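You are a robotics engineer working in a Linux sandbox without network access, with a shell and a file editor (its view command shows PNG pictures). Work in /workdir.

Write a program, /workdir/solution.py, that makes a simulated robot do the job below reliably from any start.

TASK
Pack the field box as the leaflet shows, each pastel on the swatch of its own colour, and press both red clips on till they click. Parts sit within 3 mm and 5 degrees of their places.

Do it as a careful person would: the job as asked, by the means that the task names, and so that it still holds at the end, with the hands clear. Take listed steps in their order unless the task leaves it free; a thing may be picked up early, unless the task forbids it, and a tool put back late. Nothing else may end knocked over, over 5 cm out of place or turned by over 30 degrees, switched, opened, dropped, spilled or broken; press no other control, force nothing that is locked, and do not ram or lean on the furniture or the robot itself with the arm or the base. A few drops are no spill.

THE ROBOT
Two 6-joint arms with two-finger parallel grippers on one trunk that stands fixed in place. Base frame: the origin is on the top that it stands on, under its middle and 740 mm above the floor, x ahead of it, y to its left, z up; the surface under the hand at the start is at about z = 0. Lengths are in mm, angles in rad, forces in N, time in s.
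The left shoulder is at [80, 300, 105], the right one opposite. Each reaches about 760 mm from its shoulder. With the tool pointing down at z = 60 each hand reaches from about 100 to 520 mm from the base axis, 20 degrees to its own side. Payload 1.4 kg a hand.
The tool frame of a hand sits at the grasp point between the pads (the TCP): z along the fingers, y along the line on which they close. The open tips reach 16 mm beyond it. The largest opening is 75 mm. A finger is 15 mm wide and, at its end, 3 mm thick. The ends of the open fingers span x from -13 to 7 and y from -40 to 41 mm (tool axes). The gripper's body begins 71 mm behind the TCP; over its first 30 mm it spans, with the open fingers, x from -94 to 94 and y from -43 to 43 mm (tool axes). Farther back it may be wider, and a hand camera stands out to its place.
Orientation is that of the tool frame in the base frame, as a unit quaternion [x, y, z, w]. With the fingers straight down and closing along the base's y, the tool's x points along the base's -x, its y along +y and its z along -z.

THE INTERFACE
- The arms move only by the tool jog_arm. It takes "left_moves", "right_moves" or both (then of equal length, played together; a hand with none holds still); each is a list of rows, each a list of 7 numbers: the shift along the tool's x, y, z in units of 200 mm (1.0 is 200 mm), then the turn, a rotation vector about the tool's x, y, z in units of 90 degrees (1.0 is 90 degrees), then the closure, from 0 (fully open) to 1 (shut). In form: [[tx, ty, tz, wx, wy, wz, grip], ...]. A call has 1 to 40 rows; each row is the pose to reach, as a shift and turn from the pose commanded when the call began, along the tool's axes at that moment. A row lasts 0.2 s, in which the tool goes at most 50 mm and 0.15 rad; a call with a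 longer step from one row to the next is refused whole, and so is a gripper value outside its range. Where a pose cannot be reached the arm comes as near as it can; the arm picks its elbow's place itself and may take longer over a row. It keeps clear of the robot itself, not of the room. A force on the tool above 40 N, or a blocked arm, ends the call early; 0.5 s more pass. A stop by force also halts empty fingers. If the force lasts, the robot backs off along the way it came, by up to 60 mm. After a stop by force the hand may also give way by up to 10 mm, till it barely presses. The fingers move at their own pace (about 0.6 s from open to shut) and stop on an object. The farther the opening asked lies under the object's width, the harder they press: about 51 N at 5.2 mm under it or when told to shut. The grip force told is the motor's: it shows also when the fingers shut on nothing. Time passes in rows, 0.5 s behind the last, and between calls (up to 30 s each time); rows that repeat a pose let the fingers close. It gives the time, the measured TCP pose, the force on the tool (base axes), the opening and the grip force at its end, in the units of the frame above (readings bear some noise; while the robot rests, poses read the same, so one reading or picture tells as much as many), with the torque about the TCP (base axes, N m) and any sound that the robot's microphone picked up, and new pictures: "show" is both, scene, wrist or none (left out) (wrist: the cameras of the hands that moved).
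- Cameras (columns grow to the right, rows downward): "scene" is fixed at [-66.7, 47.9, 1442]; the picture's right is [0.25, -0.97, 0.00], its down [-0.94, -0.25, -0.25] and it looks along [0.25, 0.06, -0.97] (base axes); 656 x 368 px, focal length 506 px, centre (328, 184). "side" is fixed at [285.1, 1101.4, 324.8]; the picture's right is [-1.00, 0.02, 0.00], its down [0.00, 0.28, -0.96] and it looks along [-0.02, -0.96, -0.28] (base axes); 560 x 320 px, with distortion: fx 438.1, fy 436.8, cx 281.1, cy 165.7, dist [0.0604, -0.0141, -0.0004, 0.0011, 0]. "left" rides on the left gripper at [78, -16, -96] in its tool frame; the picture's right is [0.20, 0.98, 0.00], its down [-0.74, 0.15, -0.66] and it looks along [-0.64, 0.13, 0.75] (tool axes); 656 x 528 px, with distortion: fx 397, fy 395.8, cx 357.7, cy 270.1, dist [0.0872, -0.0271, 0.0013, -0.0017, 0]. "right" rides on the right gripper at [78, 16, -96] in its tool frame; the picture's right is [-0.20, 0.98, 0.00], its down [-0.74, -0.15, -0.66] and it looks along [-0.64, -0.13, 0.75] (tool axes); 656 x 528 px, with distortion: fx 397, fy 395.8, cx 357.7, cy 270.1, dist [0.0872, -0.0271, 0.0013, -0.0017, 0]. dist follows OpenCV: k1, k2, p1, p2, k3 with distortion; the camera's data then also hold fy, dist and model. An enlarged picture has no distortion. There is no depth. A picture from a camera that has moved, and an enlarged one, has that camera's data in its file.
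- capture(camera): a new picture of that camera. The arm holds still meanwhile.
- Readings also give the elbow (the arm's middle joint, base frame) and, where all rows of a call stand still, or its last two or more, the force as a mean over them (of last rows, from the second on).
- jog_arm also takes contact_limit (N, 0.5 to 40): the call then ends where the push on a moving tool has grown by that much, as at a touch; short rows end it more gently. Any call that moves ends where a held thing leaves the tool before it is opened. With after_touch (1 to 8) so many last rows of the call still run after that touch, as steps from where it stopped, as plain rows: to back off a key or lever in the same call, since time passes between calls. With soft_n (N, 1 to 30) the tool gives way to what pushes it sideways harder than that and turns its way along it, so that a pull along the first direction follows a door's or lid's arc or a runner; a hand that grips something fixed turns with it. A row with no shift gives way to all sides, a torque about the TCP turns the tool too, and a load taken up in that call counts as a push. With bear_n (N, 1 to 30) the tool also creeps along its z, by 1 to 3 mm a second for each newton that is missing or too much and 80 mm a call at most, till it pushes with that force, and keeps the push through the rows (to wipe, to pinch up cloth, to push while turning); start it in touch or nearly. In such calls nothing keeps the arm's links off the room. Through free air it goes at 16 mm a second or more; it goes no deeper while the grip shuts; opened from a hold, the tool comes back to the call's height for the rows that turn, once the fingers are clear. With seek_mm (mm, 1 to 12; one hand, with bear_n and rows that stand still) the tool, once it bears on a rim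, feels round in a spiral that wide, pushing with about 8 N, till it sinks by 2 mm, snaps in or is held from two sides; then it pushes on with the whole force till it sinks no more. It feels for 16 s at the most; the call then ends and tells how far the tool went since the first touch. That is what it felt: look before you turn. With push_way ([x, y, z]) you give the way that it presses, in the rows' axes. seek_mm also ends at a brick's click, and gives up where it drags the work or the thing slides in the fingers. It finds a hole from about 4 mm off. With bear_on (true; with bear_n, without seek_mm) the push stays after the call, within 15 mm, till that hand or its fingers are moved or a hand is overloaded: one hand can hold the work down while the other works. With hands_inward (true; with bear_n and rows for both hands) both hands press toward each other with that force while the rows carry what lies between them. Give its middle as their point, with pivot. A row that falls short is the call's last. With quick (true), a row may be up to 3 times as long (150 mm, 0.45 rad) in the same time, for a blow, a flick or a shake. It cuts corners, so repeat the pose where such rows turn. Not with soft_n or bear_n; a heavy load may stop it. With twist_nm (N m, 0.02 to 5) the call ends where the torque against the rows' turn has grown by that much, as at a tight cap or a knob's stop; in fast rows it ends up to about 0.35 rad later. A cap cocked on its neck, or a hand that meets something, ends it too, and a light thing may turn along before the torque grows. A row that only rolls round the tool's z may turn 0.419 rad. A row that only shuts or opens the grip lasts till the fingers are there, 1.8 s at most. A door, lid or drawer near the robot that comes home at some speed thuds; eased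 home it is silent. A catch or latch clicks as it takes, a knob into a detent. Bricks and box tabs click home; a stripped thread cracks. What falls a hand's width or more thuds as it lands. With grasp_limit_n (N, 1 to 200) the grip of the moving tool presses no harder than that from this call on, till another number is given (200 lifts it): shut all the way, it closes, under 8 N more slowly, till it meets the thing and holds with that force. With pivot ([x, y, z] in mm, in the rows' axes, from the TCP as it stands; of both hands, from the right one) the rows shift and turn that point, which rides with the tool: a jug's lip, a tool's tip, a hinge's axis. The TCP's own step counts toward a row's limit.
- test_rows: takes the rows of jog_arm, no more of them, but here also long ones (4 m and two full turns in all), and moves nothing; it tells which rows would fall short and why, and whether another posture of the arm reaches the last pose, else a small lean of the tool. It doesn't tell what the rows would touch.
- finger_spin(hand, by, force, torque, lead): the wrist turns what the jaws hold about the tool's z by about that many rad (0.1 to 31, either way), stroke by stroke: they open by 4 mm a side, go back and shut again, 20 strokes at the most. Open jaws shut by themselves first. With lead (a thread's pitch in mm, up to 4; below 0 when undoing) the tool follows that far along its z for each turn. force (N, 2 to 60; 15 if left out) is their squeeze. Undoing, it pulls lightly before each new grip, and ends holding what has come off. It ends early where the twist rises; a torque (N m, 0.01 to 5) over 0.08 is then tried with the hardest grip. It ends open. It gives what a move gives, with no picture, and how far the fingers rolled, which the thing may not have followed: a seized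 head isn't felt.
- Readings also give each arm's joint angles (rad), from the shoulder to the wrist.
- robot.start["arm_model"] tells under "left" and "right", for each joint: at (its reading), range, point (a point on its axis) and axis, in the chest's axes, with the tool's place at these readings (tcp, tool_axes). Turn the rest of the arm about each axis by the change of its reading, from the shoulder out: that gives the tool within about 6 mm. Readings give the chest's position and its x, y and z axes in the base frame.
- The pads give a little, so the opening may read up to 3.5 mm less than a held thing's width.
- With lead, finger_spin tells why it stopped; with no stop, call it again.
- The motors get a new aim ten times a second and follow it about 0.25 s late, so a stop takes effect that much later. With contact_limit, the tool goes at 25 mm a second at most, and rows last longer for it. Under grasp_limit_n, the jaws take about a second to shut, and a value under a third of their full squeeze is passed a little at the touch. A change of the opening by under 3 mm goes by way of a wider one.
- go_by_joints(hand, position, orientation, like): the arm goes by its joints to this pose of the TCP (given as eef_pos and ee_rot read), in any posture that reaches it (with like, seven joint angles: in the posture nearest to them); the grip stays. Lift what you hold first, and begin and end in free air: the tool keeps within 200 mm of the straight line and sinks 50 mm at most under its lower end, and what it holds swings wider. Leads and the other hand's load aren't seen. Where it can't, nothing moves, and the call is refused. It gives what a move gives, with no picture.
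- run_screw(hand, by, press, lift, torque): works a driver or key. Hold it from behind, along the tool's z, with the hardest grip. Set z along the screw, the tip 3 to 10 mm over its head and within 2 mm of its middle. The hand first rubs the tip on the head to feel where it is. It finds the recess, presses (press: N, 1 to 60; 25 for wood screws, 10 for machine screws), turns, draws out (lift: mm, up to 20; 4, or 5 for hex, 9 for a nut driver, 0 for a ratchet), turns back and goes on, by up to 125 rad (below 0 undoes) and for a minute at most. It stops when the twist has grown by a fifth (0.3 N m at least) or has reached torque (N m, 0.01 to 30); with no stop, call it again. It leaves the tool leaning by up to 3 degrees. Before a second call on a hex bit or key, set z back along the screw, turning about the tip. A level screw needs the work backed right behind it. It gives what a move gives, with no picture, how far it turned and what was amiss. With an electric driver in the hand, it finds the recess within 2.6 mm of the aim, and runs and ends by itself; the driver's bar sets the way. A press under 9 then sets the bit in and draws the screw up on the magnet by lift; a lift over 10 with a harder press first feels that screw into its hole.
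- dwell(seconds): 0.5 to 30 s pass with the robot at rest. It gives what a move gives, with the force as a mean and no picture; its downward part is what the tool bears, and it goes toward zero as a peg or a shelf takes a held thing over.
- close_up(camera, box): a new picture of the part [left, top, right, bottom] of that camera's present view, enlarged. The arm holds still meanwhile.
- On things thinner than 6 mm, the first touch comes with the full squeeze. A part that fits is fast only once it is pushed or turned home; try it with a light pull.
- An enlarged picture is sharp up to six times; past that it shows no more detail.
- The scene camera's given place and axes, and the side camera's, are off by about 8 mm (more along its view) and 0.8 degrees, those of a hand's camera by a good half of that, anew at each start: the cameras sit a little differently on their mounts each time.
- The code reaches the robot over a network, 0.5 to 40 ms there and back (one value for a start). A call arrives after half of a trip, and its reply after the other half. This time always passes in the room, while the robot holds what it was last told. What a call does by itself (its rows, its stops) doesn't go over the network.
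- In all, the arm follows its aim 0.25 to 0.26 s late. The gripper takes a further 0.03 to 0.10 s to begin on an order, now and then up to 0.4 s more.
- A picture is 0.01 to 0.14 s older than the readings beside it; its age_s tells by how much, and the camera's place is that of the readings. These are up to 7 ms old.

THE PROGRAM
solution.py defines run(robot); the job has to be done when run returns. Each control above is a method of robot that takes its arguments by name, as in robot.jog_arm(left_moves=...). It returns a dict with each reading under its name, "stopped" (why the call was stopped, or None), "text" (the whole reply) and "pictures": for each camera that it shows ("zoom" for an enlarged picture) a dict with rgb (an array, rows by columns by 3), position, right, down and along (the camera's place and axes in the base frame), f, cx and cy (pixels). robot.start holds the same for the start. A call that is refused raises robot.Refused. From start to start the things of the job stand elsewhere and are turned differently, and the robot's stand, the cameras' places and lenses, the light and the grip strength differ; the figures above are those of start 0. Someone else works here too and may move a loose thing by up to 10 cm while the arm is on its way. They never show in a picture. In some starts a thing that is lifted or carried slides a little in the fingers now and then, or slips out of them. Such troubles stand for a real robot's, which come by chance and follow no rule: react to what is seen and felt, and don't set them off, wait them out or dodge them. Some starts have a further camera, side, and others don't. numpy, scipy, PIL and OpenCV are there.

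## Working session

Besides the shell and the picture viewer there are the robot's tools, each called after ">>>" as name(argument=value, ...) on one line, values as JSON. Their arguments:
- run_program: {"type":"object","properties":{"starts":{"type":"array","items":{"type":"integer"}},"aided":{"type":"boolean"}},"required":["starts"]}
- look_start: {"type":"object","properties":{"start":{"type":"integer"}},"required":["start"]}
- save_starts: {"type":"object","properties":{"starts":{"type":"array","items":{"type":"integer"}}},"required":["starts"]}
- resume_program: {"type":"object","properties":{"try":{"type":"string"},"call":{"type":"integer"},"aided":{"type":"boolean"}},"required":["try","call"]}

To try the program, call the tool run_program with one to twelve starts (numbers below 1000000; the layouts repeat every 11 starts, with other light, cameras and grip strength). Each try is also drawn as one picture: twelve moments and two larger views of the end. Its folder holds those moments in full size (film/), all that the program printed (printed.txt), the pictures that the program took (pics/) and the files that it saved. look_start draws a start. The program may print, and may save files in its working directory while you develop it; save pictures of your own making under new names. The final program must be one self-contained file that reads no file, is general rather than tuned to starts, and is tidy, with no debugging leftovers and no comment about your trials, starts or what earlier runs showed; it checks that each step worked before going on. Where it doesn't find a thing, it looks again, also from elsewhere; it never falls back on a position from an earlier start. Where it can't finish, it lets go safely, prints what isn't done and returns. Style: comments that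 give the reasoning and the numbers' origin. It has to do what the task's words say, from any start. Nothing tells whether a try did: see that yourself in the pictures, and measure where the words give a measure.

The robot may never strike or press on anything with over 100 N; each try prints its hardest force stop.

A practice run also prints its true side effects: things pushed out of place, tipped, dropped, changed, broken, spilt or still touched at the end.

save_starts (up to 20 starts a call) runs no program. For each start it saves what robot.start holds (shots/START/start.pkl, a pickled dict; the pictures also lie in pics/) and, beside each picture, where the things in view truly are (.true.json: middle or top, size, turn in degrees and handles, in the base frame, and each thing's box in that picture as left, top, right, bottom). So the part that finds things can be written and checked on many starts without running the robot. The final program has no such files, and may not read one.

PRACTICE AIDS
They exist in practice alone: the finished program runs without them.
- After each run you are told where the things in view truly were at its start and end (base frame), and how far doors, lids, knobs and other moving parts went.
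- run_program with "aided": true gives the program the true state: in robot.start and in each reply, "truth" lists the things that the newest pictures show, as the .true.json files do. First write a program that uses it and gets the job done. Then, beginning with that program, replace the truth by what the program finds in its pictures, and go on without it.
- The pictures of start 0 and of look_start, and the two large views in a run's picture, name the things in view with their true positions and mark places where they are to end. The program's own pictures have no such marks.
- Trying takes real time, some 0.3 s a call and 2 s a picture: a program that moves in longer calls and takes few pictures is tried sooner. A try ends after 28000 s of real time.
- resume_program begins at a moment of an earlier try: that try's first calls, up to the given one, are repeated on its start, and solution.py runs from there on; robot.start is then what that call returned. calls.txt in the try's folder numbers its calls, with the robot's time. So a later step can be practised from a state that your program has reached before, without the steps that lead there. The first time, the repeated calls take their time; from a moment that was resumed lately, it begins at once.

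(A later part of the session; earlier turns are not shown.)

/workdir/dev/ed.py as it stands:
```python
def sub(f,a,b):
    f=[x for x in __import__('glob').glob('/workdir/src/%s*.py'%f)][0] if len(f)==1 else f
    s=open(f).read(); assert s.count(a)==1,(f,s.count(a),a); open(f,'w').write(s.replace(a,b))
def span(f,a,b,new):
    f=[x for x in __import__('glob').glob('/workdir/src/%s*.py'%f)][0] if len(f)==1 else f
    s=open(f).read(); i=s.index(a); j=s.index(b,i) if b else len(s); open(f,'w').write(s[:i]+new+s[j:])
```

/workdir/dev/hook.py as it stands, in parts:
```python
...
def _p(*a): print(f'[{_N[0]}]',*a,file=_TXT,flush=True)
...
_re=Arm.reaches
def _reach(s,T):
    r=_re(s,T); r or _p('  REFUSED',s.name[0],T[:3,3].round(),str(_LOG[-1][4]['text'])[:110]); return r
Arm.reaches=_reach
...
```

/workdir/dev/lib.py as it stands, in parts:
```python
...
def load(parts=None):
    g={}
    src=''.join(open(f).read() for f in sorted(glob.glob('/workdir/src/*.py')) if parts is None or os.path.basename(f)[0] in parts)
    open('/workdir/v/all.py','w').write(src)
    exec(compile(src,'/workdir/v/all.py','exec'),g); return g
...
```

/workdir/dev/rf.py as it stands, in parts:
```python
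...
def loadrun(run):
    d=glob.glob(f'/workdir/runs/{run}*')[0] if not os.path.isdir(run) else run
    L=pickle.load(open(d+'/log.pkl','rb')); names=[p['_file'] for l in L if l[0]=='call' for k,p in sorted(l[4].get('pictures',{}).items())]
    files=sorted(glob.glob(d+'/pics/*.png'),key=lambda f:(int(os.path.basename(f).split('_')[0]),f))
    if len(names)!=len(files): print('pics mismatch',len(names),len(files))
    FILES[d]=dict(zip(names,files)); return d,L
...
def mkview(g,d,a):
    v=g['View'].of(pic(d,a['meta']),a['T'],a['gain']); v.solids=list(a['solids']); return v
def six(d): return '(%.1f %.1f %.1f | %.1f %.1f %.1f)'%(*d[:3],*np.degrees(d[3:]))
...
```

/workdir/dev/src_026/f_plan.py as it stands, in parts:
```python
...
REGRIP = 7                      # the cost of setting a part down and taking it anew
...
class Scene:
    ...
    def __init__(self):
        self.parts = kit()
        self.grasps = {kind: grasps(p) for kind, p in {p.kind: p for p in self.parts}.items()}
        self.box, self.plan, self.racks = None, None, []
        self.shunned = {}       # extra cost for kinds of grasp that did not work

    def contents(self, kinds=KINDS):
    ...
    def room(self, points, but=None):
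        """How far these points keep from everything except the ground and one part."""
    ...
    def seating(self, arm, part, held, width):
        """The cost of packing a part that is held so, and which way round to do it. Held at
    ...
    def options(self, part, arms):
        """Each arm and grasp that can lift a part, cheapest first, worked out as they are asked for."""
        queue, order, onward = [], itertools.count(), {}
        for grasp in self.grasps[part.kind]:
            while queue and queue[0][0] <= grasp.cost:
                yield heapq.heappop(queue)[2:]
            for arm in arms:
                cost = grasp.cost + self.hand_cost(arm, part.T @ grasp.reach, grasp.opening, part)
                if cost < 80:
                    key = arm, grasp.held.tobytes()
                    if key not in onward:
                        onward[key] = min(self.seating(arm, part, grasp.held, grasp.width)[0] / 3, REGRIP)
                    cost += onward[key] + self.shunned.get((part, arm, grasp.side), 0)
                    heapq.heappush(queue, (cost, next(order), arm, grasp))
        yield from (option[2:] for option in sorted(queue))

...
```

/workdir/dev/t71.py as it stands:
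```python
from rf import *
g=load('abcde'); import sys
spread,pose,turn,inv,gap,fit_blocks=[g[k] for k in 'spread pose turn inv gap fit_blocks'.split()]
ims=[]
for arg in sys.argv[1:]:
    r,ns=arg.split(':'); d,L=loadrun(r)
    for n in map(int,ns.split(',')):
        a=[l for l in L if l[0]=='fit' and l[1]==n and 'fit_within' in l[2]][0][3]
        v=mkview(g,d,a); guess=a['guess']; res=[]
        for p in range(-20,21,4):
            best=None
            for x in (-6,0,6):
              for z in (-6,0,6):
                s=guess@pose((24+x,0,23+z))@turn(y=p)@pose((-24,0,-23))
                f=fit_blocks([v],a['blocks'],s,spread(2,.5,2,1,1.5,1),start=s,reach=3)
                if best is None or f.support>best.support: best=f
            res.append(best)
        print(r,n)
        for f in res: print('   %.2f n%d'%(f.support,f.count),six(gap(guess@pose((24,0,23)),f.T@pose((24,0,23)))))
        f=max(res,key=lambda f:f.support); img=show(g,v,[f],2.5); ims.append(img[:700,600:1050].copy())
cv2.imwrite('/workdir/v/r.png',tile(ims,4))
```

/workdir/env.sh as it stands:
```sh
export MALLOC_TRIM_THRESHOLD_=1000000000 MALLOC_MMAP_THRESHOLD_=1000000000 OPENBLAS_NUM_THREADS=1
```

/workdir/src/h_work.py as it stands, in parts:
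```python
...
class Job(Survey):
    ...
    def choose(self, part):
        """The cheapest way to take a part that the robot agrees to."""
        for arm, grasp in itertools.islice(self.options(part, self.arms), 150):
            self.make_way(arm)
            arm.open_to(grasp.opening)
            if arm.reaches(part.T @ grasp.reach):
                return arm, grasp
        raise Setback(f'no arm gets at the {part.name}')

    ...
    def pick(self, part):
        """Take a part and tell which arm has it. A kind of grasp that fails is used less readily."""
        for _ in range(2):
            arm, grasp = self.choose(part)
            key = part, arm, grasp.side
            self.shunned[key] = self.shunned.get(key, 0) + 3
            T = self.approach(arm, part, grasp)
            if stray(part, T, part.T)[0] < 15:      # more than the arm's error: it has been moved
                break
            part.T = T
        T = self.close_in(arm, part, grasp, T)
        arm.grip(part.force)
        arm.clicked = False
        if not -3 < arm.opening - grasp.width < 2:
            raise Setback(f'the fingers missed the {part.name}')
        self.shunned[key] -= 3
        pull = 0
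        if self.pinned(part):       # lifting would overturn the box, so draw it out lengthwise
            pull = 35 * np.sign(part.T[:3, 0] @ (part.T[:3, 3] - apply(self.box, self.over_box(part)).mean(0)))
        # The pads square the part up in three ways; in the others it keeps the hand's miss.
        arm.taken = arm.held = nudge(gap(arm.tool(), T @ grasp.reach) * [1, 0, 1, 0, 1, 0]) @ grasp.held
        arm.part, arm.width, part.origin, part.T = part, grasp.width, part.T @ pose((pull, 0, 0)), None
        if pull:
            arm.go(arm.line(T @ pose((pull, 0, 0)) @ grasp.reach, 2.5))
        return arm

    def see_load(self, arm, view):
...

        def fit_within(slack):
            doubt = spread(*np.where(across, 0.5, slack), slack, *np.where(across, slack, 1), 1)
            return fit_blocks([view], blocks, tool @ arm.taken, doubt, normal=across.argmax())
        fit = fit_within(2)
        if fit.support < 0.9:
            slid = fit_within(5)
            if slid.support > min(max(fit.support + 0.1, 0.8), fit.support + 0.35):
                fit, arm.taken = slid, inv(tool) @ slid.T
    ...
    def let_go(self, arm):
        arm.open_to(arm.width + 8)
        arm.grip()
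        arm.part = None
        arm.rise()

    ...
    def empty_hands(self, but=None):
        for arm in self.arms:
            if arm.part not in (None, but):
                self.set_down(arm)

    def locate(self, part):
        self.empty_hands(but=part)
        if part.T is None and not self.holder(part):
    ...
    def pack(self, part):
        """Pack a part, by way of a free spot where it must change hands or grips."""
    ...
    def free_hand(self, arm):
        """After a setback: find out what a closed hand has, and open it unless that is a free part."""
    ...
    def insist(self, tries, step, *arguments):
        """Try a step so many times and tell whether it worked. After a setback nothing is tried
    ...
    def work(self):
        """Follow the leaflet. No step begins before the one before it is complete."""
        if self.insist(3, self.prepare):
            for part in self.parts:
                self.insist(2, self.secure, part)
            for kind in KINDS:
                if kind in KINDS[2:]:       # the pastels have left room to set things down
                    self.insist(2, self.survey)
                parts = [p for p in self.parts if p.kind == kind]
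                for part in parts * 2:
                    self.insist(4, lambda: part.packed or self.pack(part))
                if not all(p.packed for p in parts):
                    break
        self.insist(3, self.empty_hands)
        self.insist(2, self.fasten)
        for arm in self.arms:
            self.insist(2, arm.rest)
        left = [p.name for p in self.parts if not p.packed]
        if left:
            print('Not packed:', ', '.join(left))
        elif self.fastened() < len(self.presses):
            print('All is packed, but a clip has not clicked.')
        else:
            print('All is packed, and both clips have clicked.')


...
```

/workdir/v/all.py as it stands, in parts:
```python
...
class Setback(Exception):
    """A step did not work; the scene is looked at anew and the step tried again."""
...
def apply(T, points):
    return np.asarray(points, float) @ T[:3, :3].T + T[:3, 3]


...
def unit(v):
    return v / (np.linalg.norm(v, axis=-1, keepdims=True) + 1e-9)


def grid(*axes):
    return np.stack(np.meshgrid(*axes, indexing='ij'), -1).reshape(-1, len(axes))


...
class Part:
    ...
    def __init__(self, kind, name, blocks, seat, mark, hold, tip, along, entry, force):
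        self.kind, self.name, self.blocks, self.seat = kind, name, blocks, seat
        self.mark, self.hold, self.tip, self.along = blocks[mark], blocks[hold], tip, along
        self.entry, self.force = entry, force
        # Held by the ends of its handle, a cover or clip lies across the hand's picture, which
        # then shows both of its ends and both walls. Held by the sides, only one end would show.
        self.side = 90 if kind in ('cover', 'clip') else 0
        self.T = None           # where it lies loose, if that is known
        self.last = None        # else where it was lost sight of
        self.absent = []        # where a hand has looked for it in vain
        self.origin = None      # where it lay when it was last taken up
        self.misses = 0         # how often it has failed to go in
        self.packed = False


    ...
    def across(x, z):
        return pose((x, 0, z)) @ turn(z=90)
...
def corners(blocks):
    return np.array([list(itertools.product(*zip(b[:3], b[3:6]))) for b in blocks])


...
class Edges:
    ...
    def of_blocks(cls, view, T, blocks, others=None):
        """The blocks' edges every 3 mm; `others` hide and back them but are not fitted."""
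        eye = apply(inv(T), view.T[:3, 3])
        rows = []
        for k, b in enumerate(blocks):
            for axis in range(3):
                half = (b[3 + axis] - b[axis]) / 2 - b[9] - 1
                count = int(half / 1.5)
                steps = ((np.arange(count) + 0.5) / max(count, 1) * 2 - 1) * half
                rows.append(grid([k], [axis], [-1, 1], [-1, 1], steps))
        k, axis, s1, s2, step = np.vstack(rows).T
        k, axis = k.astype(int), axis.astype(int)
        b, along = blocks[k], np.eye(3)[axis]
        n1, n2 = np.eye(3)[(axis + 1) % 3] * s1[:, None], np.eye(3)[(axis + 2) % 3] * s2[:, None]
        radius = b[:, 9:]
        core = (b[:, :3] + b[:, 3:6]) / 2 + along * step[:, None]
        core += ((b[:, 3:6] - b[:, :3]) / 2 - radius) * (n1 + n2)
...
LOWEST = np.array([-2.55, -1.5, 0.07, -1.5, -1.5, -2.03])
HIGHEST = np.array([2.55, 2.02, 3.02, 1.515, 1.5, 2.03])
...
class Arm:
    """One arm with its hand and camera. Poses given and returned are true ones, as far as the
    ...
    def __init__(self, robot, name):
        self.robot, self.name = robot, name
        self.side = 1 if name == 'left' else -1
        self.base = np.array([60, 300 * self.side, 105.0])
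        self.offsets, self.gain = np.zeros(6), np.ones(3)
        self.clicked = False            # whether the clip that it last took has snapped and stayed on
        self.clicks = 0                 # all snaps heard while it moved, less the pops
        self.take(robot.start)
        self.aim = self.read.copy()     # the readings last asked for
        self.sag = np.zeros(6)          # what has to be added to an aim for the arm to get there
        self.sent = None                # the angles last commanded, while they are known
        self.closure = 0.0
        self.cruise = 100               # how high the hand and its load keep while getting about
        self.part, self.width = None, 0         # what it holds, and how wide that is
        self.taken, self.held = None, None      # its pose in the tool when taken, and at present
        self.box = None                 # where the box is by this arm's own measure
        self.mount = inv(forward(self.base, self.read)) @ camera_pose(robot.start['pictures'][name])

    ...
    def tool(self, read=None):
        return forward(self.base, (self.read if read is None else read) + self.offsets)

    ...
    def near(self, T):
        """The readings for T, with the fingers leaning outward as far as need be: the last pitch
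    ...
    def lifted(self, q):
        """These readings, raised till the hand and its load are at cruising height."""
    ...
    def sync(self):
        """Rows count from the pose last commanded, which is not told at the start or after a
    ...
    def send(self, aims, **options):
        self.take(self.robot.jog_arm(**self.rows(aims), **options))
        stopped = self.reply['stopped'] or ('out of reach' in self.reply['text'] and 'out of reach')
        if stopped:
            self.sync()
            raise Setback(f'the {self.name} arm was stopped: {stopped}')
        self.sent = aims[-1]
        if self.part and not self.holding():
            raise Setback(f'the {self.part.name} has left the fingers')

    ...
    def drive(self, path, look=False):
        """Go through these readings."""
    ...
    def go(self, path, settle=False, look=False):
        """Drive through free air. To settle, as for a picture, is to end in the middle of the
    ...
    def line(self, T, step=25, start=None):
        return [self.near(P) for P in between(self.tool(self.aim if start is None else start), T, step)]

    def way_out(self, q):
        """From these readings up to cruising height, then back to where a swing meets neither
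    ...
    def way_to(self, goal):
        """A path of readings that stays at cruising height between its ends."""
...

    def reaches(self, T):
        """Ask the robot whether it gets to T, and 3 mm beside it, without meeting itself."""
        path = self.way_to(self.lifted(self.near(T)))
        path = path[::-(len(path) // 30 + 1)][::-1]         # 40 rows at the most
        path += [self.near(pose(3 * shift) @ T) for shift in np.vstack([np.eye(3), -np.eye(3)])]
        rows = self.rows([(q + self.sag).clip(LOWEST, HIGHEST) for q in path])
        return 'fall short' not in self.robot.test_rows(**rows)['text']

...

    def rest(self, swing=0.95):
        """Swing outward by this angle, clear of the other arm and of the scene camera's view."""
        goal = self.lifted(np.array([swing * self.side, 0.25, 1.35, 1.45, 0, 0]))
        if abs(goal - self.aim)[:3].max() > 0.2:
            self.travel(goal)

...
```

View /workdir/v/r.png

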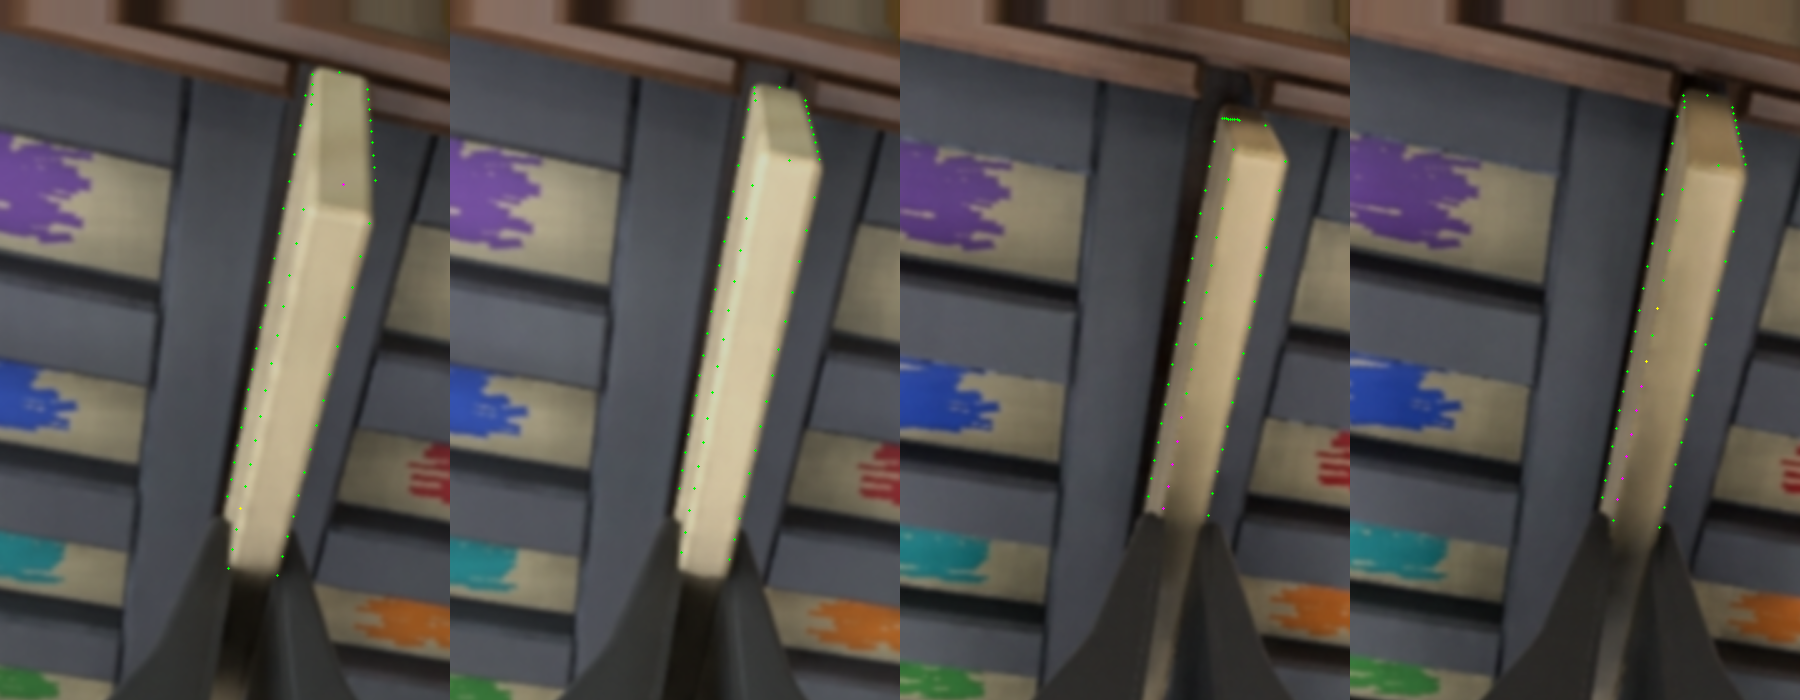

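```bash
cd /workdir/dev; . ../env.sh; cp -r ../src src_030; cat ed.py; cat lib.py | head -30; cat > p1.py <<'E'
from ed import *
sub('c',"""                count = int(half / 1.5)
                steps =""","""                count = max(int(half / 1.5), 7 * (len(blocks) == 1 and half < 3))
                steps =""")
sub('c',"""every 3 mm; `others` hide and back them but are not fitted.\"\"\"""","""every 3 mm; `others` hide and back them but are not fitted. A lone
        thin block's short edges get more points, as nothing else tells where it ends.\"\"\"""")
E
PYTHONPATH=. python3 p1.py
cat > t72.py <<'E'
from rf import *
g=load('abcde'); import sys,re
spread,pose,turn,inv,gap,fit_blocks=[g[k] for k in 'spread pose turn inv gap fit_blocks'.split()]
for d in sorted(glob.glob('/workdir/runs/030*')):
    d,L=loadrun(d); tr=open(d+'/trace.txt').read(); seen=set()
    outs=[(int(m[1]),m[2]) for m in re.finditer(r'\[(\d+)\] (LOWER|MISSED) divider',tr)]
    for l in L:
        if l[0]=='fit' and 'fit_within' in l[2] and l[3]['blocks'][0,3]==78 and l[1] not in seen:
            n=l[1]; seen.add(n); a=l[3]; v=mkview(g,d,a); guess=a['guess']; res=[]
            for p in (0,-18,-9,9,18):
                s=guess@pose((24,0,23))@turn(y=p)@pose((-24,0,-23))
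                res.append(fit_blocks([v],a['blocks'],s,a['doubt'],normal=1))
            res.append(fit_blocks([v],a['blocks'],guess,spread(5,.5,5,1,5,1),normal=1))
            b=max(res[1:],key=lambda f:f.support)
            o=next((o for m,o in outs if m>n),'')
            P=pose((24,0,23))
            print(d[-2:],n,o[:1],'old %.2f'%a['support'],' '.join('%.2f'%f.support for f in res),'|',six(gap(guess@P,res[0].T@P)),six(gap(guess@P,b.T@P)) if b.support>res[0].support+.03 else '')
E
python3 t72.py
```

```text
def sub(f,a,b):
    f=[x for x in __import__('glob').glob('/workdir/src/%s*.py'%f)][0] if len(f)==1 else f
    s=open(f).read(); assert s.count(a)==1,(f,s.count(a),a); open(f,'w').write(s.replace(a,b))
def span(f,a,b,new):
    f=[x for x in __import__('glob').glob('/workdir/src/%s*.py'%f)][0] if len(f)==1 else f
    s=open(f).read(); i=s.index(a); j=s.index(b,i) if b else len(s); open(f,'w').write(s[:i]+new+s[j:])
import glob,pickle,json,time,sys,os
def load(parts=None):
    g={}
    src=''.join(open(f).read() for f in sorted(glob.glob('/workdir/src/*.py')) if parts is None or os.path.basename(f)[0] in parts)
    open('/workdir/v/all.py','w').write(src)
    exec(compile(src,'/workdir/v/all.py','exec'),g); return g
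import numpy as np, cv2
np.set_printoptions(precision=2,suppress=True,linewidth=170)
def show(g,view,fits,sc=2,img=None):
    if img is None: img=cv2.resize(view.image.clip(0,255).astype(np.uint8)[...,::-1],None,fx=sc,fy=sc,interpolation=cv2.INTER_CUBIC)
    for f in fits:
        for e in getattr(f,'sets',[]):
            if e.view is not view: continue
            uv=(view.project(g['apply'](f.T,e.points))+.5)*sc-.5
            ok=e.weight*(abs(e.misses(f.T))<0.5+0.7/e.scale)
            for u,o in zip(uv,ok): cv2.circle(img,(int(round(u[0])),int(round(u[1]))),1 if sc>1.5 else 0,(0,255,0) if o>.5 else (0,255,255) if o>0 else (255,0,255),-1)
    return img
45 45 L old 0.98 0.99 0.38 0.86 0.99 0.36 0.97 | (-1.1 0.2 0.1 | -0.1 -0.2 -0.1) 
45 46 L old 0.95 0.96 0.45 0.84 0.98 0.33 0.96 | (-1.1 0.2 0.1 | -0.2 -0.2 -0.1) 
45 61 L old 1.00 1.00 0.83 0.83 0.86 0.69 1.00 | (-0.6 -0.1 -0.1 | 0.1 0.9 -0.0) 
45 62 L old 1.00 1.00 0.73 0.80 0.95 0.85 1.00 | (-0.6 -0.1 -0.1 | -0.0 0.9 -0.1) 
46 86 M old 0.73 0.78 0.76 0.75 0.37 0.45 0.76 | (-0.5 -0.3 0.2 | -0.3 -1.7 1.1) 
46 87 M old 0.69 0.76 0.85 0.91 0.75 0.58 0.77 | (-0.2 -0.5 1.0 | 0.7 -3.1 0.8) (0.9 -0.3 -1.1 | -0.3 -7.3 0.1)
46 90 M old 0.60 0.72 0.84 0.76 0.58 0.31 0.65 | (0.0 0.2 3.0 | -0.4 -6.4 1.4) (0.8 0.5 -0.6 | -2.3 -15.2 0.0)
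46 93 M old 0.60 0.55 0.76 0.90 0.46 0.36 0.71 | (-6.0 -0.2 -0.6 | 0.1 0.1 1.6) (0.9 0.2 -1.0 | -1.6 -7.6 0.6)
46 97 L old 0.46 0.66 0.54 0.70 0.27 0.14 0.68 | (0.1 -0.3 1.8 | 0.2 -5.4 1.1) (0.8 -0.2 -1.1 | -0.2 -6.7 0.8)
46 109 L old 0.78 0.87 0.77 0.73 0.82 0.42 0.81 | (-0.3 -0.5 -1.4 | 1.1 1.4 0.3) 
46 110 L old 0.79 0.86 0.70 0.72 0.73 0.44 0.81 | (-0.2 -0.4 -1.2 | 1.1 1.1 0.4) 
46 125 L old 0.81 0.81 0.72 0.68 0.81 0.92 1.00 | (7.1 0.3 -3.9 | -0.3 5.9 -0.1) (-7.3 0.3 -3.2 | -0.4 1.7 0.3)
46 126 L old 1.00 1.00 0.80 0.93 0.90 0.82 1.00 | (-0.2 -0.0 -0.5 | 0.0 0.3 -0.0) 
46 127 L old 1.00 1.00 0.80 0.91 0.85 0.82 1.00 | (-0.1 -0.0 -0.4 | 0.0 0.3 -0.0) 
47 45 L old 1.00 1.00 0.85 0.85 0.99 0.78 1.00 | (-0.7 0.1 -0.5 | 0.1 1.7 0.3) 
47 46 L old 1.00 1.00 0.83 0.91 0.90 0.82 1.00 | (-0.7 0.1 -0.6 | 0.1 1.9 0.3) 
47 59 L old 0.93 0.97 0.77 0.61 0.76 0.72 0.85 | (0.5 0.1 0.0 | -0.2 -0.8 0.3) 
47 60 L old 0.98 0.99 0.66 0.90 0.77 0.59 0.99 | (0.6 0.1 0.1 | -0.2 -1.0 0.3) 
48 46 L old 0.87 0.91 0.47 0.77 0.91 0.38 0.91 | (-1.8 -0.0 -1.2 | 0.1 1.8 0.0) 
48 47 L old 0.87 0.90 0.60 0.71 0.92 0.36 0.90 | (-1.8 0.0 -1.0 | -0.0 1.7 0.1) 
48 62 L old 0.98 0.98 0.78 0.99 0.87 0.79 0.98 | (0.9 0.2 0.1 | -0.2 -0.7 0.1) 
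48 63 L old 0.97 0.98 0.83 0.99 0.84 0.79 0.98 | (0.9 0.1 0.3 | -0.2 -0.6 0.1) 
48 64 L old 0.98 0.98 0.84 0.92 0.83 0.75 0.98 | (0.9 0.1 0.5 | -0.1 -0.6 0.1) 
49 43 L old 0.99 0.99 0.87 0.82 0.98 0.76 0.99 | (-1.1 -0.3 0.8 | -0.0 0.4 0.0) 
49 44 L old 1.00 1.00 0.79 0.90 0.97 0.81 1.00 | (-1.1 -0.3 1.0 | 0.1 0.4 0.1) 
49 57 L old 1.00 1.00 0.31 0.99 0.97 0.43 1.00 | (-1.2 0.4 0.4 | -0.7 -0.2 0.1) 
49 58 L old 1.00 1.00 0.52 0.86 0.91 0.40 1.00 | (-1.1 0.4 0.5 | -0.3 -0.3 0.1) 
49 59 L old 1.00 1.00 0.76 0.74 0.96 0.45 1.00 | (-1.2 0.4 0.6 | -0.3 -0.3 0.1) 
50 49 M old 0.81 0.78 0.58 0.80 0.81 0.79 0.81 | (-2.2 -0.4 -0.6 | 0.3 1.2 -0.1) (-2.4 -0.7 -1.1 | 1.3 7.6 0.2)
50 50 M old 0.91 0.81 0.76 0.80 0.86 0.49 0.81 | (-2.1 -0.3 -0.7 | 0.2 1.3 -0.1) (-2.5 -0.5 -0.3 | 1.2 7.6 0.3)
50 53 M old 0.73 0.66 0.63 0.80 0.82 0.79 0.66 | (-2.5 -0.4 -0.5 | 0.2 0.9 -0.4) (-3.1 -0.7 -1.6 | 1.1 11.2 0.1)
50 56 M old 0.73 0.70 0.58 0.78 0.85 0.79 0.65 | (-2.4 -0.5 -0.5 | 0.1 1.0 -0.4) (-3.1 -0.8 -1.7 | 1.0 11.2 0.1)
50 60 L old 0.85 0.78 0.65 0.78 0.86 0.94 0.80 | (-2.3 -0.3 -0.8 | 0.2 0.6 -0.2) (-3.9 -1.2 1.4 | 2.5 11.0 0.3)
50 72 L old 0.99 0.98 0.75 0.83 0.66 0.65 0.83 | (-0.5 -0.0 0.2 | 0.2 -0.9 0.2) 
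50 73 L old 0.99 0.99 0.76 0.70 0.78 0.43 0.83 | (-0.5 0.0 0.5 | 0.2 -1.0 0.3) 
50 86 L old 0.85 0.88 0.77 0.59 0.62 0.57 0.80 | (0.8 -0.1 -0.2 | 0.1 -0.1 0.2) 
50 87 L old 0.89 0.90 0.76 0.80 0.77 0.41 0.80 | (0.9 -0.1 -0.1 | 0.1 -0.1 0.3) 
51 50 L old 0.97 0.99 0.49 0.99 0.89 0.39 0.99 | (-0.3 0.3 0.7 | -0.2 -0.4 -0.0) 
51 51 L old 0.98 0.99 0.56 0.65 0.93 0.39 1.00 | (-0.3 0.4 0.9 | -0.3 -0.5 0.1) 
51 65 L old 1.00 1.00 0.33 0.90 1.00 0.45 1.00 | (-1.7 0.1 -0.3 | -0.1 0.4 0.0) 
51 66 L old 1.00 1.00 0.62 0.90 0.93 0.39 1.00 | (-1.8 0.2 -0.3 | -0.2 0.5 0.1) 
51 67 L old 1.00 1.00 0.59 0.90 0.93 0.40 1.00 | (-1.8 0.2 -0.3 | -0.2 0.4 0.1) 
51 68 L old 1.00 1.00 0.56 0.90 0.93 0.39 1.00 | (-1.8 0.2 -0.3 | -0.2 0.5 0.1) 
52 52 L old 0.97 0.98 0.47 0.98 1.00 0.41 0.98 | (-0.3 0.0 0.2 | 0.5 -0.4 0.4) 
52 53 L old 0.98 0.98 0.49 0.86 0.90 0.54 1.00 | (-0.3 0.0 0.1 | 0.5 -0.5 0.4) 
52 66 L old 0.87 0.90 0.73 0.75 0.71 0.47 0.84 | (2.6 -0.2 -0.3 | 0.2 0.1 0.3) 
52 67 L old 0.92 0.93 0.77 0.75 0.81 0.20 0.87 | (2.7 -0.3 -0.3 | 0.7 0.1 0.3) 
53 52 L old 0.84 0.86 0.52 0.70 0.75 0.38 0.86 | (-0.7 -0.1 -0.1 | -0.1 1.0 0.1) 
53 53 L old 0.85 0.88 0.60 0.68 0.90 0.63 0.85 | (-0.7 -0.1 0.1 | -0.1 0.9 0.1) 
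53 67 L old 0.82 0.85 0.45 0.68 0.67 0.43 0.86 | (1.6 -0.1 0.1 | 0.2 -0.3 0.3) 
53 68 L old 0.85 0.88 0.54 0.70 0.75 0.51 0.87 | (1.6 -0.0 0.2 | 0.0 -0.4 0.3) 
53 69 L old 0.85 0.88 0.60 0.80 0.78 0.39 0.87 | (1.6 -0.0 0.2 | 0.0 -0.4 0.3) 
54 49 L old 0.80 1.00 0.75 0.74 0.85 0.75 1.00 | (-6.9 0.3 1.5 | -0.4 -1.6 0.4) 
54 50 L old 1.00 1.00 0.81 0.88 0.85 0.66 1.00 | (0.3 -0.1 0.2 | 0.1 -0.2 0.0) 
54 64 L old 0.99 0.99 0.59 0.85 0.99 0.40 0.99 | (-1.4 0.2 -0.8 | -0.3 1.2 0.0) 
54 65 L old 0.97 0.98 0.63 0.80 0.92 0.71 0.97 | (-1.5 0.2 -0.4 | -0.4 1.2 0.1) 
55 49 L old 0.98 0.99 0.40 0.90 0.99 0.40 0.99 | (-0.6 0.1 -0.2 | -0.6 0.0 0.1) 
55 50 L old 0.98 0.99 0.42 0.90 0.90 0.52 0.99 | (-0.6 0.1 0.0 | -0.6 -0.0 0.1) 
55 64 L old 0.97 0.98 0.67 0.97 0.92 0.63 0.98 | (-0.2 0.2 -0.1 | -0.4 0.0 0.0) 
55 65 L old 0.97 0.98 0.41 0.89 0.93 0.68 0.98 | (-0.3 0.2 0.2 | -0.4 0.0 0.1) 
55 66 L old 0.98 0.99 0.58 0.89 0.93 0.62 0.99 | (-0.3 0.2 0.2 | -0.4 0.0 0.1) 
55 67 L old 0.99 0.98 0.52 0.88 0.91 0.67 0.99 | (-0.3 0.2 0.2 | -0.3 0.0 0.1) 
56 51 L old 0.98 0.99 0.77 0.99 0.85 0.68 0.96 | (0.3 0.2 0.6 | -0.2 -1.0 0.4) 
56 52 L old 0.98 0.99 0.77 0.89 0.86 0.72 0.97 | (0.3 0.2 0.7 | -0.1 -1.1 0.3) 
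56 65 L old 0.95 0.97 0.76 0.54 0.86 0.67 0.89 | (0.3 0.2 0.0 | -0.2 -0.3 0.2) 
56 66 L old 0.96 0.98 0.76 0.59 0.90 0.73 0.92 | (0.3 0.2 0.1 | -0.1 -0.3 0.2) 
```

```bash
cd /workdir/dev; . ../env.sh; python3 t71.py 030_start50:49,50,53 030_start46:87 | awk '/030/ || $1>0.8'
```

```text
030_start50 49
   0.90 n76 (-1.0 -0.4 -6.7 | 0.5 7.4 -0.1)
   0.90 n77 (-1.8 -0.4 -6.3 | 0.6 8.6 0.1)
   0.84 n79 (-6.6 -0.2 -0.3 | 1.4 11.9 1.2)
   0.82 n77 (-3.4 -0.7 -6.2 | 1.9 14.7 0.4)
030_start50 50
   0.81 n76 (-5.8 -0.5 6.6 | 0.3 -9.2 -0.6)
   0.86 n75 (-2.1 -0.3 -0.5 | 0.2 0.8 -0.2)
   0.93 n76 (-1.7 -0.5 -1.5 | 0.7 6.6 0.1)
   0.95 n77 (-2.6 -0.2 -6.8 | 0.6 9.6 0.2)
   0.83 n77 (-2.1 -0.4 -6.9 | 0.8 10.9 0.2)
030_start50 53
   0.85 n75 (-2.7 -0.6 -6.8 | 0.8 12.6 -0.0)
030_start46 87
   0.84 n64 (-0.9 0.2 0.2 | -1.3 -19.1 -0.7)
   0.90 n64 (0.5 0.3 -5.8 | -1.4 -13.9 -0.5)
   0.92 n64 (-0.5 -0.2 -0.6 | -0.8 -11.7 -0.3)
   0.91 n71 (0.9 -0.4 -0.8 | -0.3 -7.2 0.1)
   0.92 n70 (0.6 -0.5 0.1 | -0.1 -6.1 0.2)
   0.87 n71 (1.0 -0.2 -5.9 | -0.2 -2.3 0.4)
```

View /workdir/v/r.png

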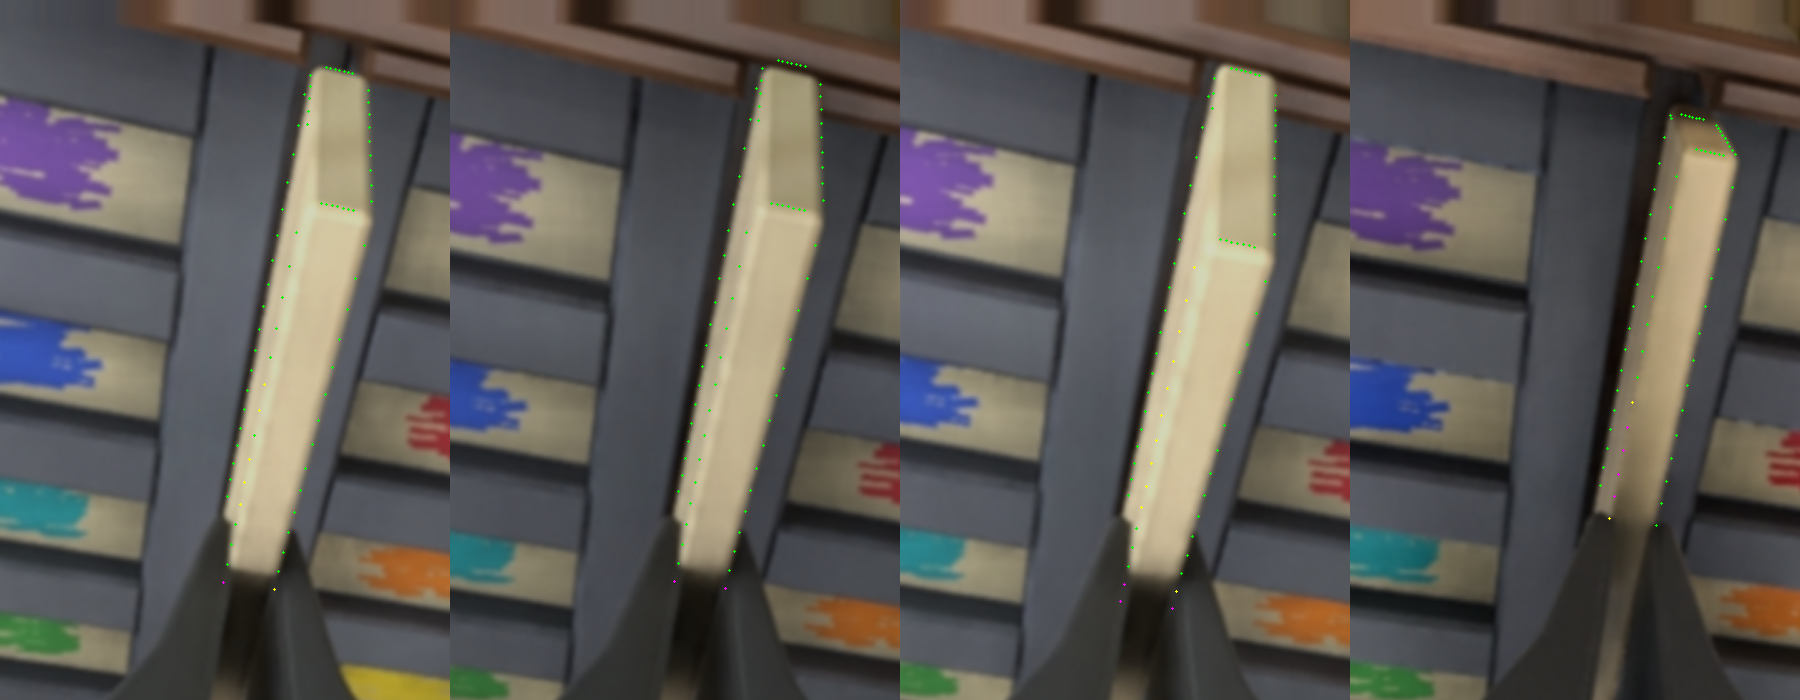

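```bash
cd /workdir/dev; . ../env.sh; cat > p2.py <<'E'
from ed import *
sub('h',"""        def fit_within(slack):
            doubt = spread(*np.where(across, 0.5, slack), slack, *np.where(across, slack, 1), 1)
            return fit_blocks([view], blocks, tool @ arm.taken, doubt, normal=across.argmax())
        fit = fit_within(2)
        if fit.support < 0.9:
            slid = fit_within(5)
""","""        def fit_within(slack, swing=0, drop=0):
            doubt = spread(*np.where(across, 0.5, slack), slack, *np.where(across, slack, 1), 1)
            guess = tool @ pose((0, 0, drop)) @ turn(y=swing) @ arm.taken
            return fit_blocks([view], blocks, guess, doubt, normal=across.argmax())
        fit = fit_within(2)
        if fit.support < 0.9:       # a divider is seen so nearly end on that it needs more starts
            starts = grid([2], [-9, 9], [0, 5]) if arm.part.kind == 'divider' else []
            slid = max((fit_within(*start) for start in [[5], *starts]), key=lambda f: f.support)
""")

# refusals
sub('e',"""        self.closure = 0.0
        self.cruise""","""        self.balks = 0                  # how often in a row the robot has balked at its own body
        self.closure = 0.0
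        self.cruise""")
sub('e',"""        stopped = self.reply['stopped'] or ('out of reach' in self.reply['text'] and 'out of reach')
        if stopped:
            self.sync()
            raise Setback(f'the {self.name} arm was stopped: {stopped}')
""","""        stopped, balked = self.reply['stopped'], 'out of reach' in self.reply['text']
        if stopped or balked:
            self.balks += balked
            self.sync()
            raise Setback(f'the {self.name} arm was stopped: {stopped or "out of reach"}')
""")
span('e',"    def reaches(self, T):","    def rest(self",'''    def agrees(self, path, ends=()):
        """Ask the robot whether it gets through these readings without meeting itself."""
        path = path[::-(len(path) // 34 + 1)][::-1] + list(ends)        # 40 rows at the most
        rows = self.rows([(q + self.sag).clip(LOWEST, HIGHEST) for q in path])
        return 'fall short' not in self.robot.test_rows(**rows)['text']

    def reaches(self, T, margin):
        """Whether it gets to T, and so many mm beside it."""
        beside = [self.near(pose(margin * shift) @ T) for shift in np.vstack([np.eye(3), -np.eye(3)])]
        return self.agrees(self.way_to(self.lifted(self.near(T))), beside)

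    def edge_away(self):
        """After the robot has balked, take the least level step that clears the way out; a
        longer one each time it balks again. Toward the own shoulder is away from the trunk."""
        T = self.tool(self.aim)
        inward = unit((self.base - T[:3, 3]) * [1, 1, 0])
        steps = [(0, 0)] * (self.balks == 1) + [*grid([8, 16, 32][min(self.balks // 2, 2):], [0, 45, -45, 90, -90, 135, -135, 180])]
        for length, angle in steps:
            q = self.near(pose(length * turn(z=angle)[:3, :3] @ inward) @ T)
            if self.agrees(self.way_out(q)):
                return self.go([q])

    def travel(self, goal, **options):
        self.go(self.way_to(goal), **options)
        self.balks = 0

''')
sub('h',"""            if arm.reaches(part.T @ grasp.reach):""","""            if arm.reaches(part.T @ grasp.reach, 3 + part.shunned.get((arm, grasp.side), 0)):""")
sub('h',"""        \"\"\"The cheapest way to take a part that the robot agrees to.\"\"\"""","""        \"\"\"The cheapest way to take a part that the robot agrees to, with 3 mm to spare for the
        hand's own measure, and more where that kind of grasp has failed.\"\"\"""")
sub('h',"""            key = part, arm, grasp.side
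            self.shunned[key] = self.shunned.get(key, 0) + 3
""","""            key = arm, grasp.side
            part.shunned[key] = part.shunned.get(key, 0) + 4
""")
sub('h',"""        self.shunned[key] -= 3
""","""        part.shunned.clear()
""")
sub('f',"""        self.shunned = {}       # extra cost for kinds of grasp that did not work
""","")
sub('f',"""                        onward[key] = min(self.seating(arm, part, grasp.held, grasp.width)[0] / 3, REGRIP)
                    cost += onward[key] + self.shunned.get((part, arm, grasp.side), 0)
""","""                        seating = self.seating(arm, part, grasp.held, grasp.width)[0] / 3
                        onward[key] = seating if seating < REGRIP else REGRIP * (1 + part.regrips)
                    cost += onward[key] + part.shunned.get((arm, grasp.side), 0)
""")
sub('b',"""        self.misses = 0 ""","""        self.shunned = {}       # extra cost for each arm and side that has failed to take it there
        self.regrips = 0        # how often it has been set down again
        self.misses = 0 """)
sub('h',"""        part.T = T
        self.let_go(arm)

    def lower""","""        part.T = T
        part.regrips += 1
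        self.let_go(arm)

    def abandon(self, arm):
        \"\"\"As a last resort, lower the load where it is till it rests on something, and let go.\"\"\"
        points = apply(arm.tool() @ arm.held, corners(arm.part.blocks)).reshape(-1, 3)
        sink = next((s for s in range(0, 400, 4) if self.room(points - [0, 0, s]) < 0), np.inf)
        path = arm.line(pose((0, 0, -min(sink, points[:, 2].min()))) @ arm.tool(), 12)
        arm.drive(path + path[-1:] * 2)
        self.let_go(arm)

    def lower""")
sub('h',"""        for arm in self.arms:
            if arm.part or arm.closure == 1:
                self.free_hand(arm)
""","""        for arm in self.arms:
            if arm.balks:
                arm.edge_away()
            if arm.part or arm.closure == 1:
                self.free_hand(arm)
""")
E
PYTHONPATH=. python3 p2.py; grep -n "shunned" ../src/*; sed -n '/def insist/,$p' ../src/h_work.py | head -5; cat ../src/d_find.py | grep -n "def clutter_gap" -A14
```

```text
../src/b_kit.py:91:        self.shunned = {}       # extra cost for each arm and side that has failed to take it there
../src/f_plan.py:123:                    cost += onward[key] + part.shunned.get((arm, grasp.side), 0)
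../src/h_work.py:122:            if arm.reaches(part.T @ grasp.reach, 3 + part.shunned.get((arm, grasp.side), 0)):
../src/h_work.py:153:            part.shunned[key] = part.shunned.get(key, 0) + 4
../src/h_work.py:163:        part.shunned.clear()
    def insist(self, tries, step, *arguments):
        """Try a step so many times and tell whether it worked. After a setback nothing is tried
        until the scene has been taken in again. A picture with nothing to fit in it may also
        upset the arithmetic, which counts as a setback."""
        for _ in range(tries):
168:    def clutter_gap(self, points):
169-        """How far points keep from the leaflets and from that clutter: cloths, 45 mm high."""
170-        pixels = self.project(points * [1, 1, 0]).clip(0, np.array(self.valid.shape[::-1]) - 1.01)
171-        return min([np.maximum(sample(self.clutter, pixels), points[:, 2] - 45).min()]
172-                   + [block_gap(points, T, blocks) for T, blocks in self.stands])
173-
174-
175-def colour_at(view, T, x, y, z):
176-    """The median colour on a patch of a part, or None where it is hidden."""
177-    points = apply(T, grid(x, y, [z]))
178-    points = points[view.sees(points)]
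179-    return np.median(view.colours(view.project(points)), 0) if len(points) > 3 else None
180-
181-
182-def swatch_colours(view, box):
```

```bash
cd /workdir/dev; . ../env.sh; cat > p3.py <<'E'
from ed import *
sub('h',"""                for part in parts * 2:
                    self.insist(4, lambda: part.packed or self.pack(part))
""","""                for part in parts * 2:
                    if self.setbacks < 12:      # else three parts in a row have failed
                        self.insist(4, lambda: part.packed or self.pack(part))
""")
sub('h',"""        self.insist(3, self.empty_hands)
        self.insist(2, self.fasten)
""","""        self.insist(3, self.empty_hands)
        for arm in self.arms:
            if arm.part:
                self.setbacks = 0       # recovering may be just what fails
                self.insist(1, self.abandon, arm)
        self.insist(2, self.fasten)
""")
sub('/workdir/dev/hook.py',"""def _reach(s,T):
    r=_re(s,T);""","""_ea=Arm.edge_away
def _edge(s): _p('EDGE',s.name,s.balks); _ea(s)
Arm.edge_away=_edge
def _reach(s,T,m):
    r=_re(s,T,m);""")
E
PYTHONPATH=. python3 p3.py; cat rs.py; cat ../build.sh; cat > t73.py <<'E'
from rf import *
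g=load('abcde'); import sys,re
spread,pose,turn,inv,gap,fit_blocks,grid=[g[k] for k in 'spread pose turn inv gap fit_blocks grid'.split()]
for d in sorted(glob.glob('/workdir/runs/030*')):
    d,L=loadrun(d); tr=open(d+'/trace.txt').read(); seen=set()
    outs=[(int(m[1]),m[2]) for m in re.finditer(r'\[(\d+)\] (LOWER|MISSED) divider',tr)]
    for l in L:
        if l[0]=='fit' and 'fit_within' in l[2] and l[3]['blocks'][0,3]==78 and l[1] not in seen:
            n=l[1]; seen.add(n); a=l[3]; v=mkview(g,d,a); guess=a['guess']; P=pose((24,0,31))
            def fw(s,sw=0,dr=0): return fit_blocks([v],a['blocks'],guess@P@pose((0,0,-dr))@turn(y=sw)@inv(P),spread(s,.5,s,1,s,1),normal=1)
            f=fw(2)
            if f.support<.9:
                R=[fw(*s) for s in [[5],*grid([2],[-9,9],[0,5])]]; b=max(R,key=lambda f:f.support)
                ok=b.support>min(max(f.support+.1,.8),f.support+.35)
                print(d[-2:],n,next((o for m,o in outs if m>n),'')[:1],'%.2f'%f.support,' '.join('%.2f'%r.support for r in R),'TAKEN' if ok else '',six(gap(guess@P,b.T@P)))
E
python3 t73.py
```

```text
"""rebuild the Job of a run at a call"""
from rf import *
g=load(); globals().update({k:v for k,v in g.items() if k[0]!='_'})
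def rebuild(run,n):
    d,L=loadrun(run); S=[l for l in L if l[0]=='state' and l[1]<=n][-1][2]; sv=[l for l in L if l[0]=='survey' and l[1]<=n][-1]
    class R: start=L[0][4]
    j=Job(R); j.fix,j.box,j.racks=np.array(S['fix']),np.array(S['box']),[np.array(T) for T in S['racks']]
    by={p.name:p for p in j.parts}; j.parts=[by[x[0]] for x in S['parts']]; Ts={x[0]:x[1] for x in sv[2]['parts']}
    for p,(nm,seat,packed) in zip(j.parts,S['parts']): p.packed=packed; p.seat=np.array(seat); p.T=Ts[nm]
    for a,(o,m,gn,aim,c) in zip(j.arms,S['arms']): a.offsets,a.mount,a.gain,a.aim,a.box=np.array(o),np.array(m),np.array(gn),np.array(aim),j.box
    mid=j.box[1,3]*.5+100; j.plan=Plan(scene_views(g,d,L,sv[1],j.fix),(-20,mid-640),(740,mid+640)); j.plan.rule_out(j.box,BOX_HULL)
    for p in j.parts:
        if p.T is not None: j.plan.rule_out(p.T,p.blocks)
        if p.packed: p.T=None
    j.plan.map_clutter(); j.level_known=True
    return j,by
def why(j,arm,T,opening,part):
    q=arm.joints(T,0.06)
    if q is None: return 'joints %s'%(None if inverse(arm.base,T) is None else (inverse(arm.base,T)-arm.offsets).round(2))
    pts=arm.body(q,opening)
    return 'clut %.0f stands %s robot %.0f things %.0f low %.0f'%(j.plan.clutter_gap(pts),[round(block_gap(pts,*s)) for s in j.plan.stands],block_gap(pts,np.eye(4),ROBOT),min(block_gap(pts,*t) for t in j.things(part)),pts[:,2].min())
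#!/bin/bash
# build.sh [python line]  -> dev build ; build.sh final -> clean build
cd /workdir
if [ "$1" = final ]; then cat src/*.py > solution.py; else (cat src/*.py dev/hook.py; echo "$1") > solution.py; fi
python3 -m py_compile solution.py && wc -l solution.py
46 86 M 0.78 0.76 0.74 0.75 0.67 0.56  (-1.2 -0.6 2.4 | 0.5 -1.9 1.3)
46 87 M 0.76 0.77 0.88 0.89 0.76 0.68 TAKEN (0.9 0.0 -5.6 | -0.7 -7.1 -0.0)
46 90 M 0.72 0.65 0.84 0.88 0.59 0.62 TAKEN (0.1 0.8 -4.9 | -2.1 -9.1 0.4)
46 93 M 0.55 0.71 0.88 0.90 0.66 0.69 TAKEN (0.8 0.7 -5.6 | -2.1 -7.4 0.5)
46 97 L 0.66 0.68 0.69 0.68 0.26 0.41  (-0.1 -0.2 -1.3 | -0.2 -6.8 0.7)
46 109 L 0.87 0.81 0.73 0.63 0.82 0.87  (0.0 -0.5 -3.4 | 1.1 3.1 0.4)
46 110 L 0.86 0.81 0.69 0.60 0.73 0.85  (0.1 -0.4 -3.2 | 1.2 2.9 0.5)
46 125 L 0.81 1.00 0.72 0.71 0.97 0.81 TAKEN (-7.0 0.3 -3.2 | -0.4 1.7 0.3)
50 49 M 0.78 0.81 0.70 0.68 0.81 0.90 TAKEN (-0.7 -0.5 -5.4 | 0.7 8.3 0.1)
50 50 M 0.81 0.81 0.80 0.80 0.85 0.92 TAKEN (-0.6 -0.4 -5.5 | 0.6 8.4 0.1)
50 53 M 0.66 0.66 0.75 0.74 0.82 0.84 TAKEN (-0.9 -0.7 -6.6 | 0.8 12.3 -0.0)
50 56 M 0.70 0.65 0.74 0.66 0.85 0.88 TAKEN (-0.9 -0.7 -6.6 | 0.7 12.2 -0.1)
50 60 L 0.78 0.80 0.80 0.79 0.86 0.84  (-1.7 -1.3 -0.4 | 2.1 9.7 0.2)
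50 86 L 0.88 0.80 0.78 0.78 0.60 0.72  (0.1 -0.4 3.3 | 0.7 -0.3 0.4)
53 52 L 0.86 0.86 0.70 0.65 0.88 0.87  (-1.4 -0.4 2.1 | 0.5 2.2 0.4)
53 53 L 0.88 0.85 0.74 0.67 0.79 0.81  (-0.9 -0.1 1.2 | 0.0 0.9 0.2)
53 67 L 0.85 0.86 0.69 0.69 0.68 0.69  (1.8 -0.0 -0.8 | 0.1 -0.3 0.2)
53 68 L 0.88 0.87 0.68 0.72 0.75 0.77  (1.7 0.0 -0.3 | -0.0 -0.5 0.2)
53 69 L 0.88 0.87 0.72 0.61 0.79 0.79  (1.7 0.0 -0.3 | -0.0 -0.5 0.3)
```

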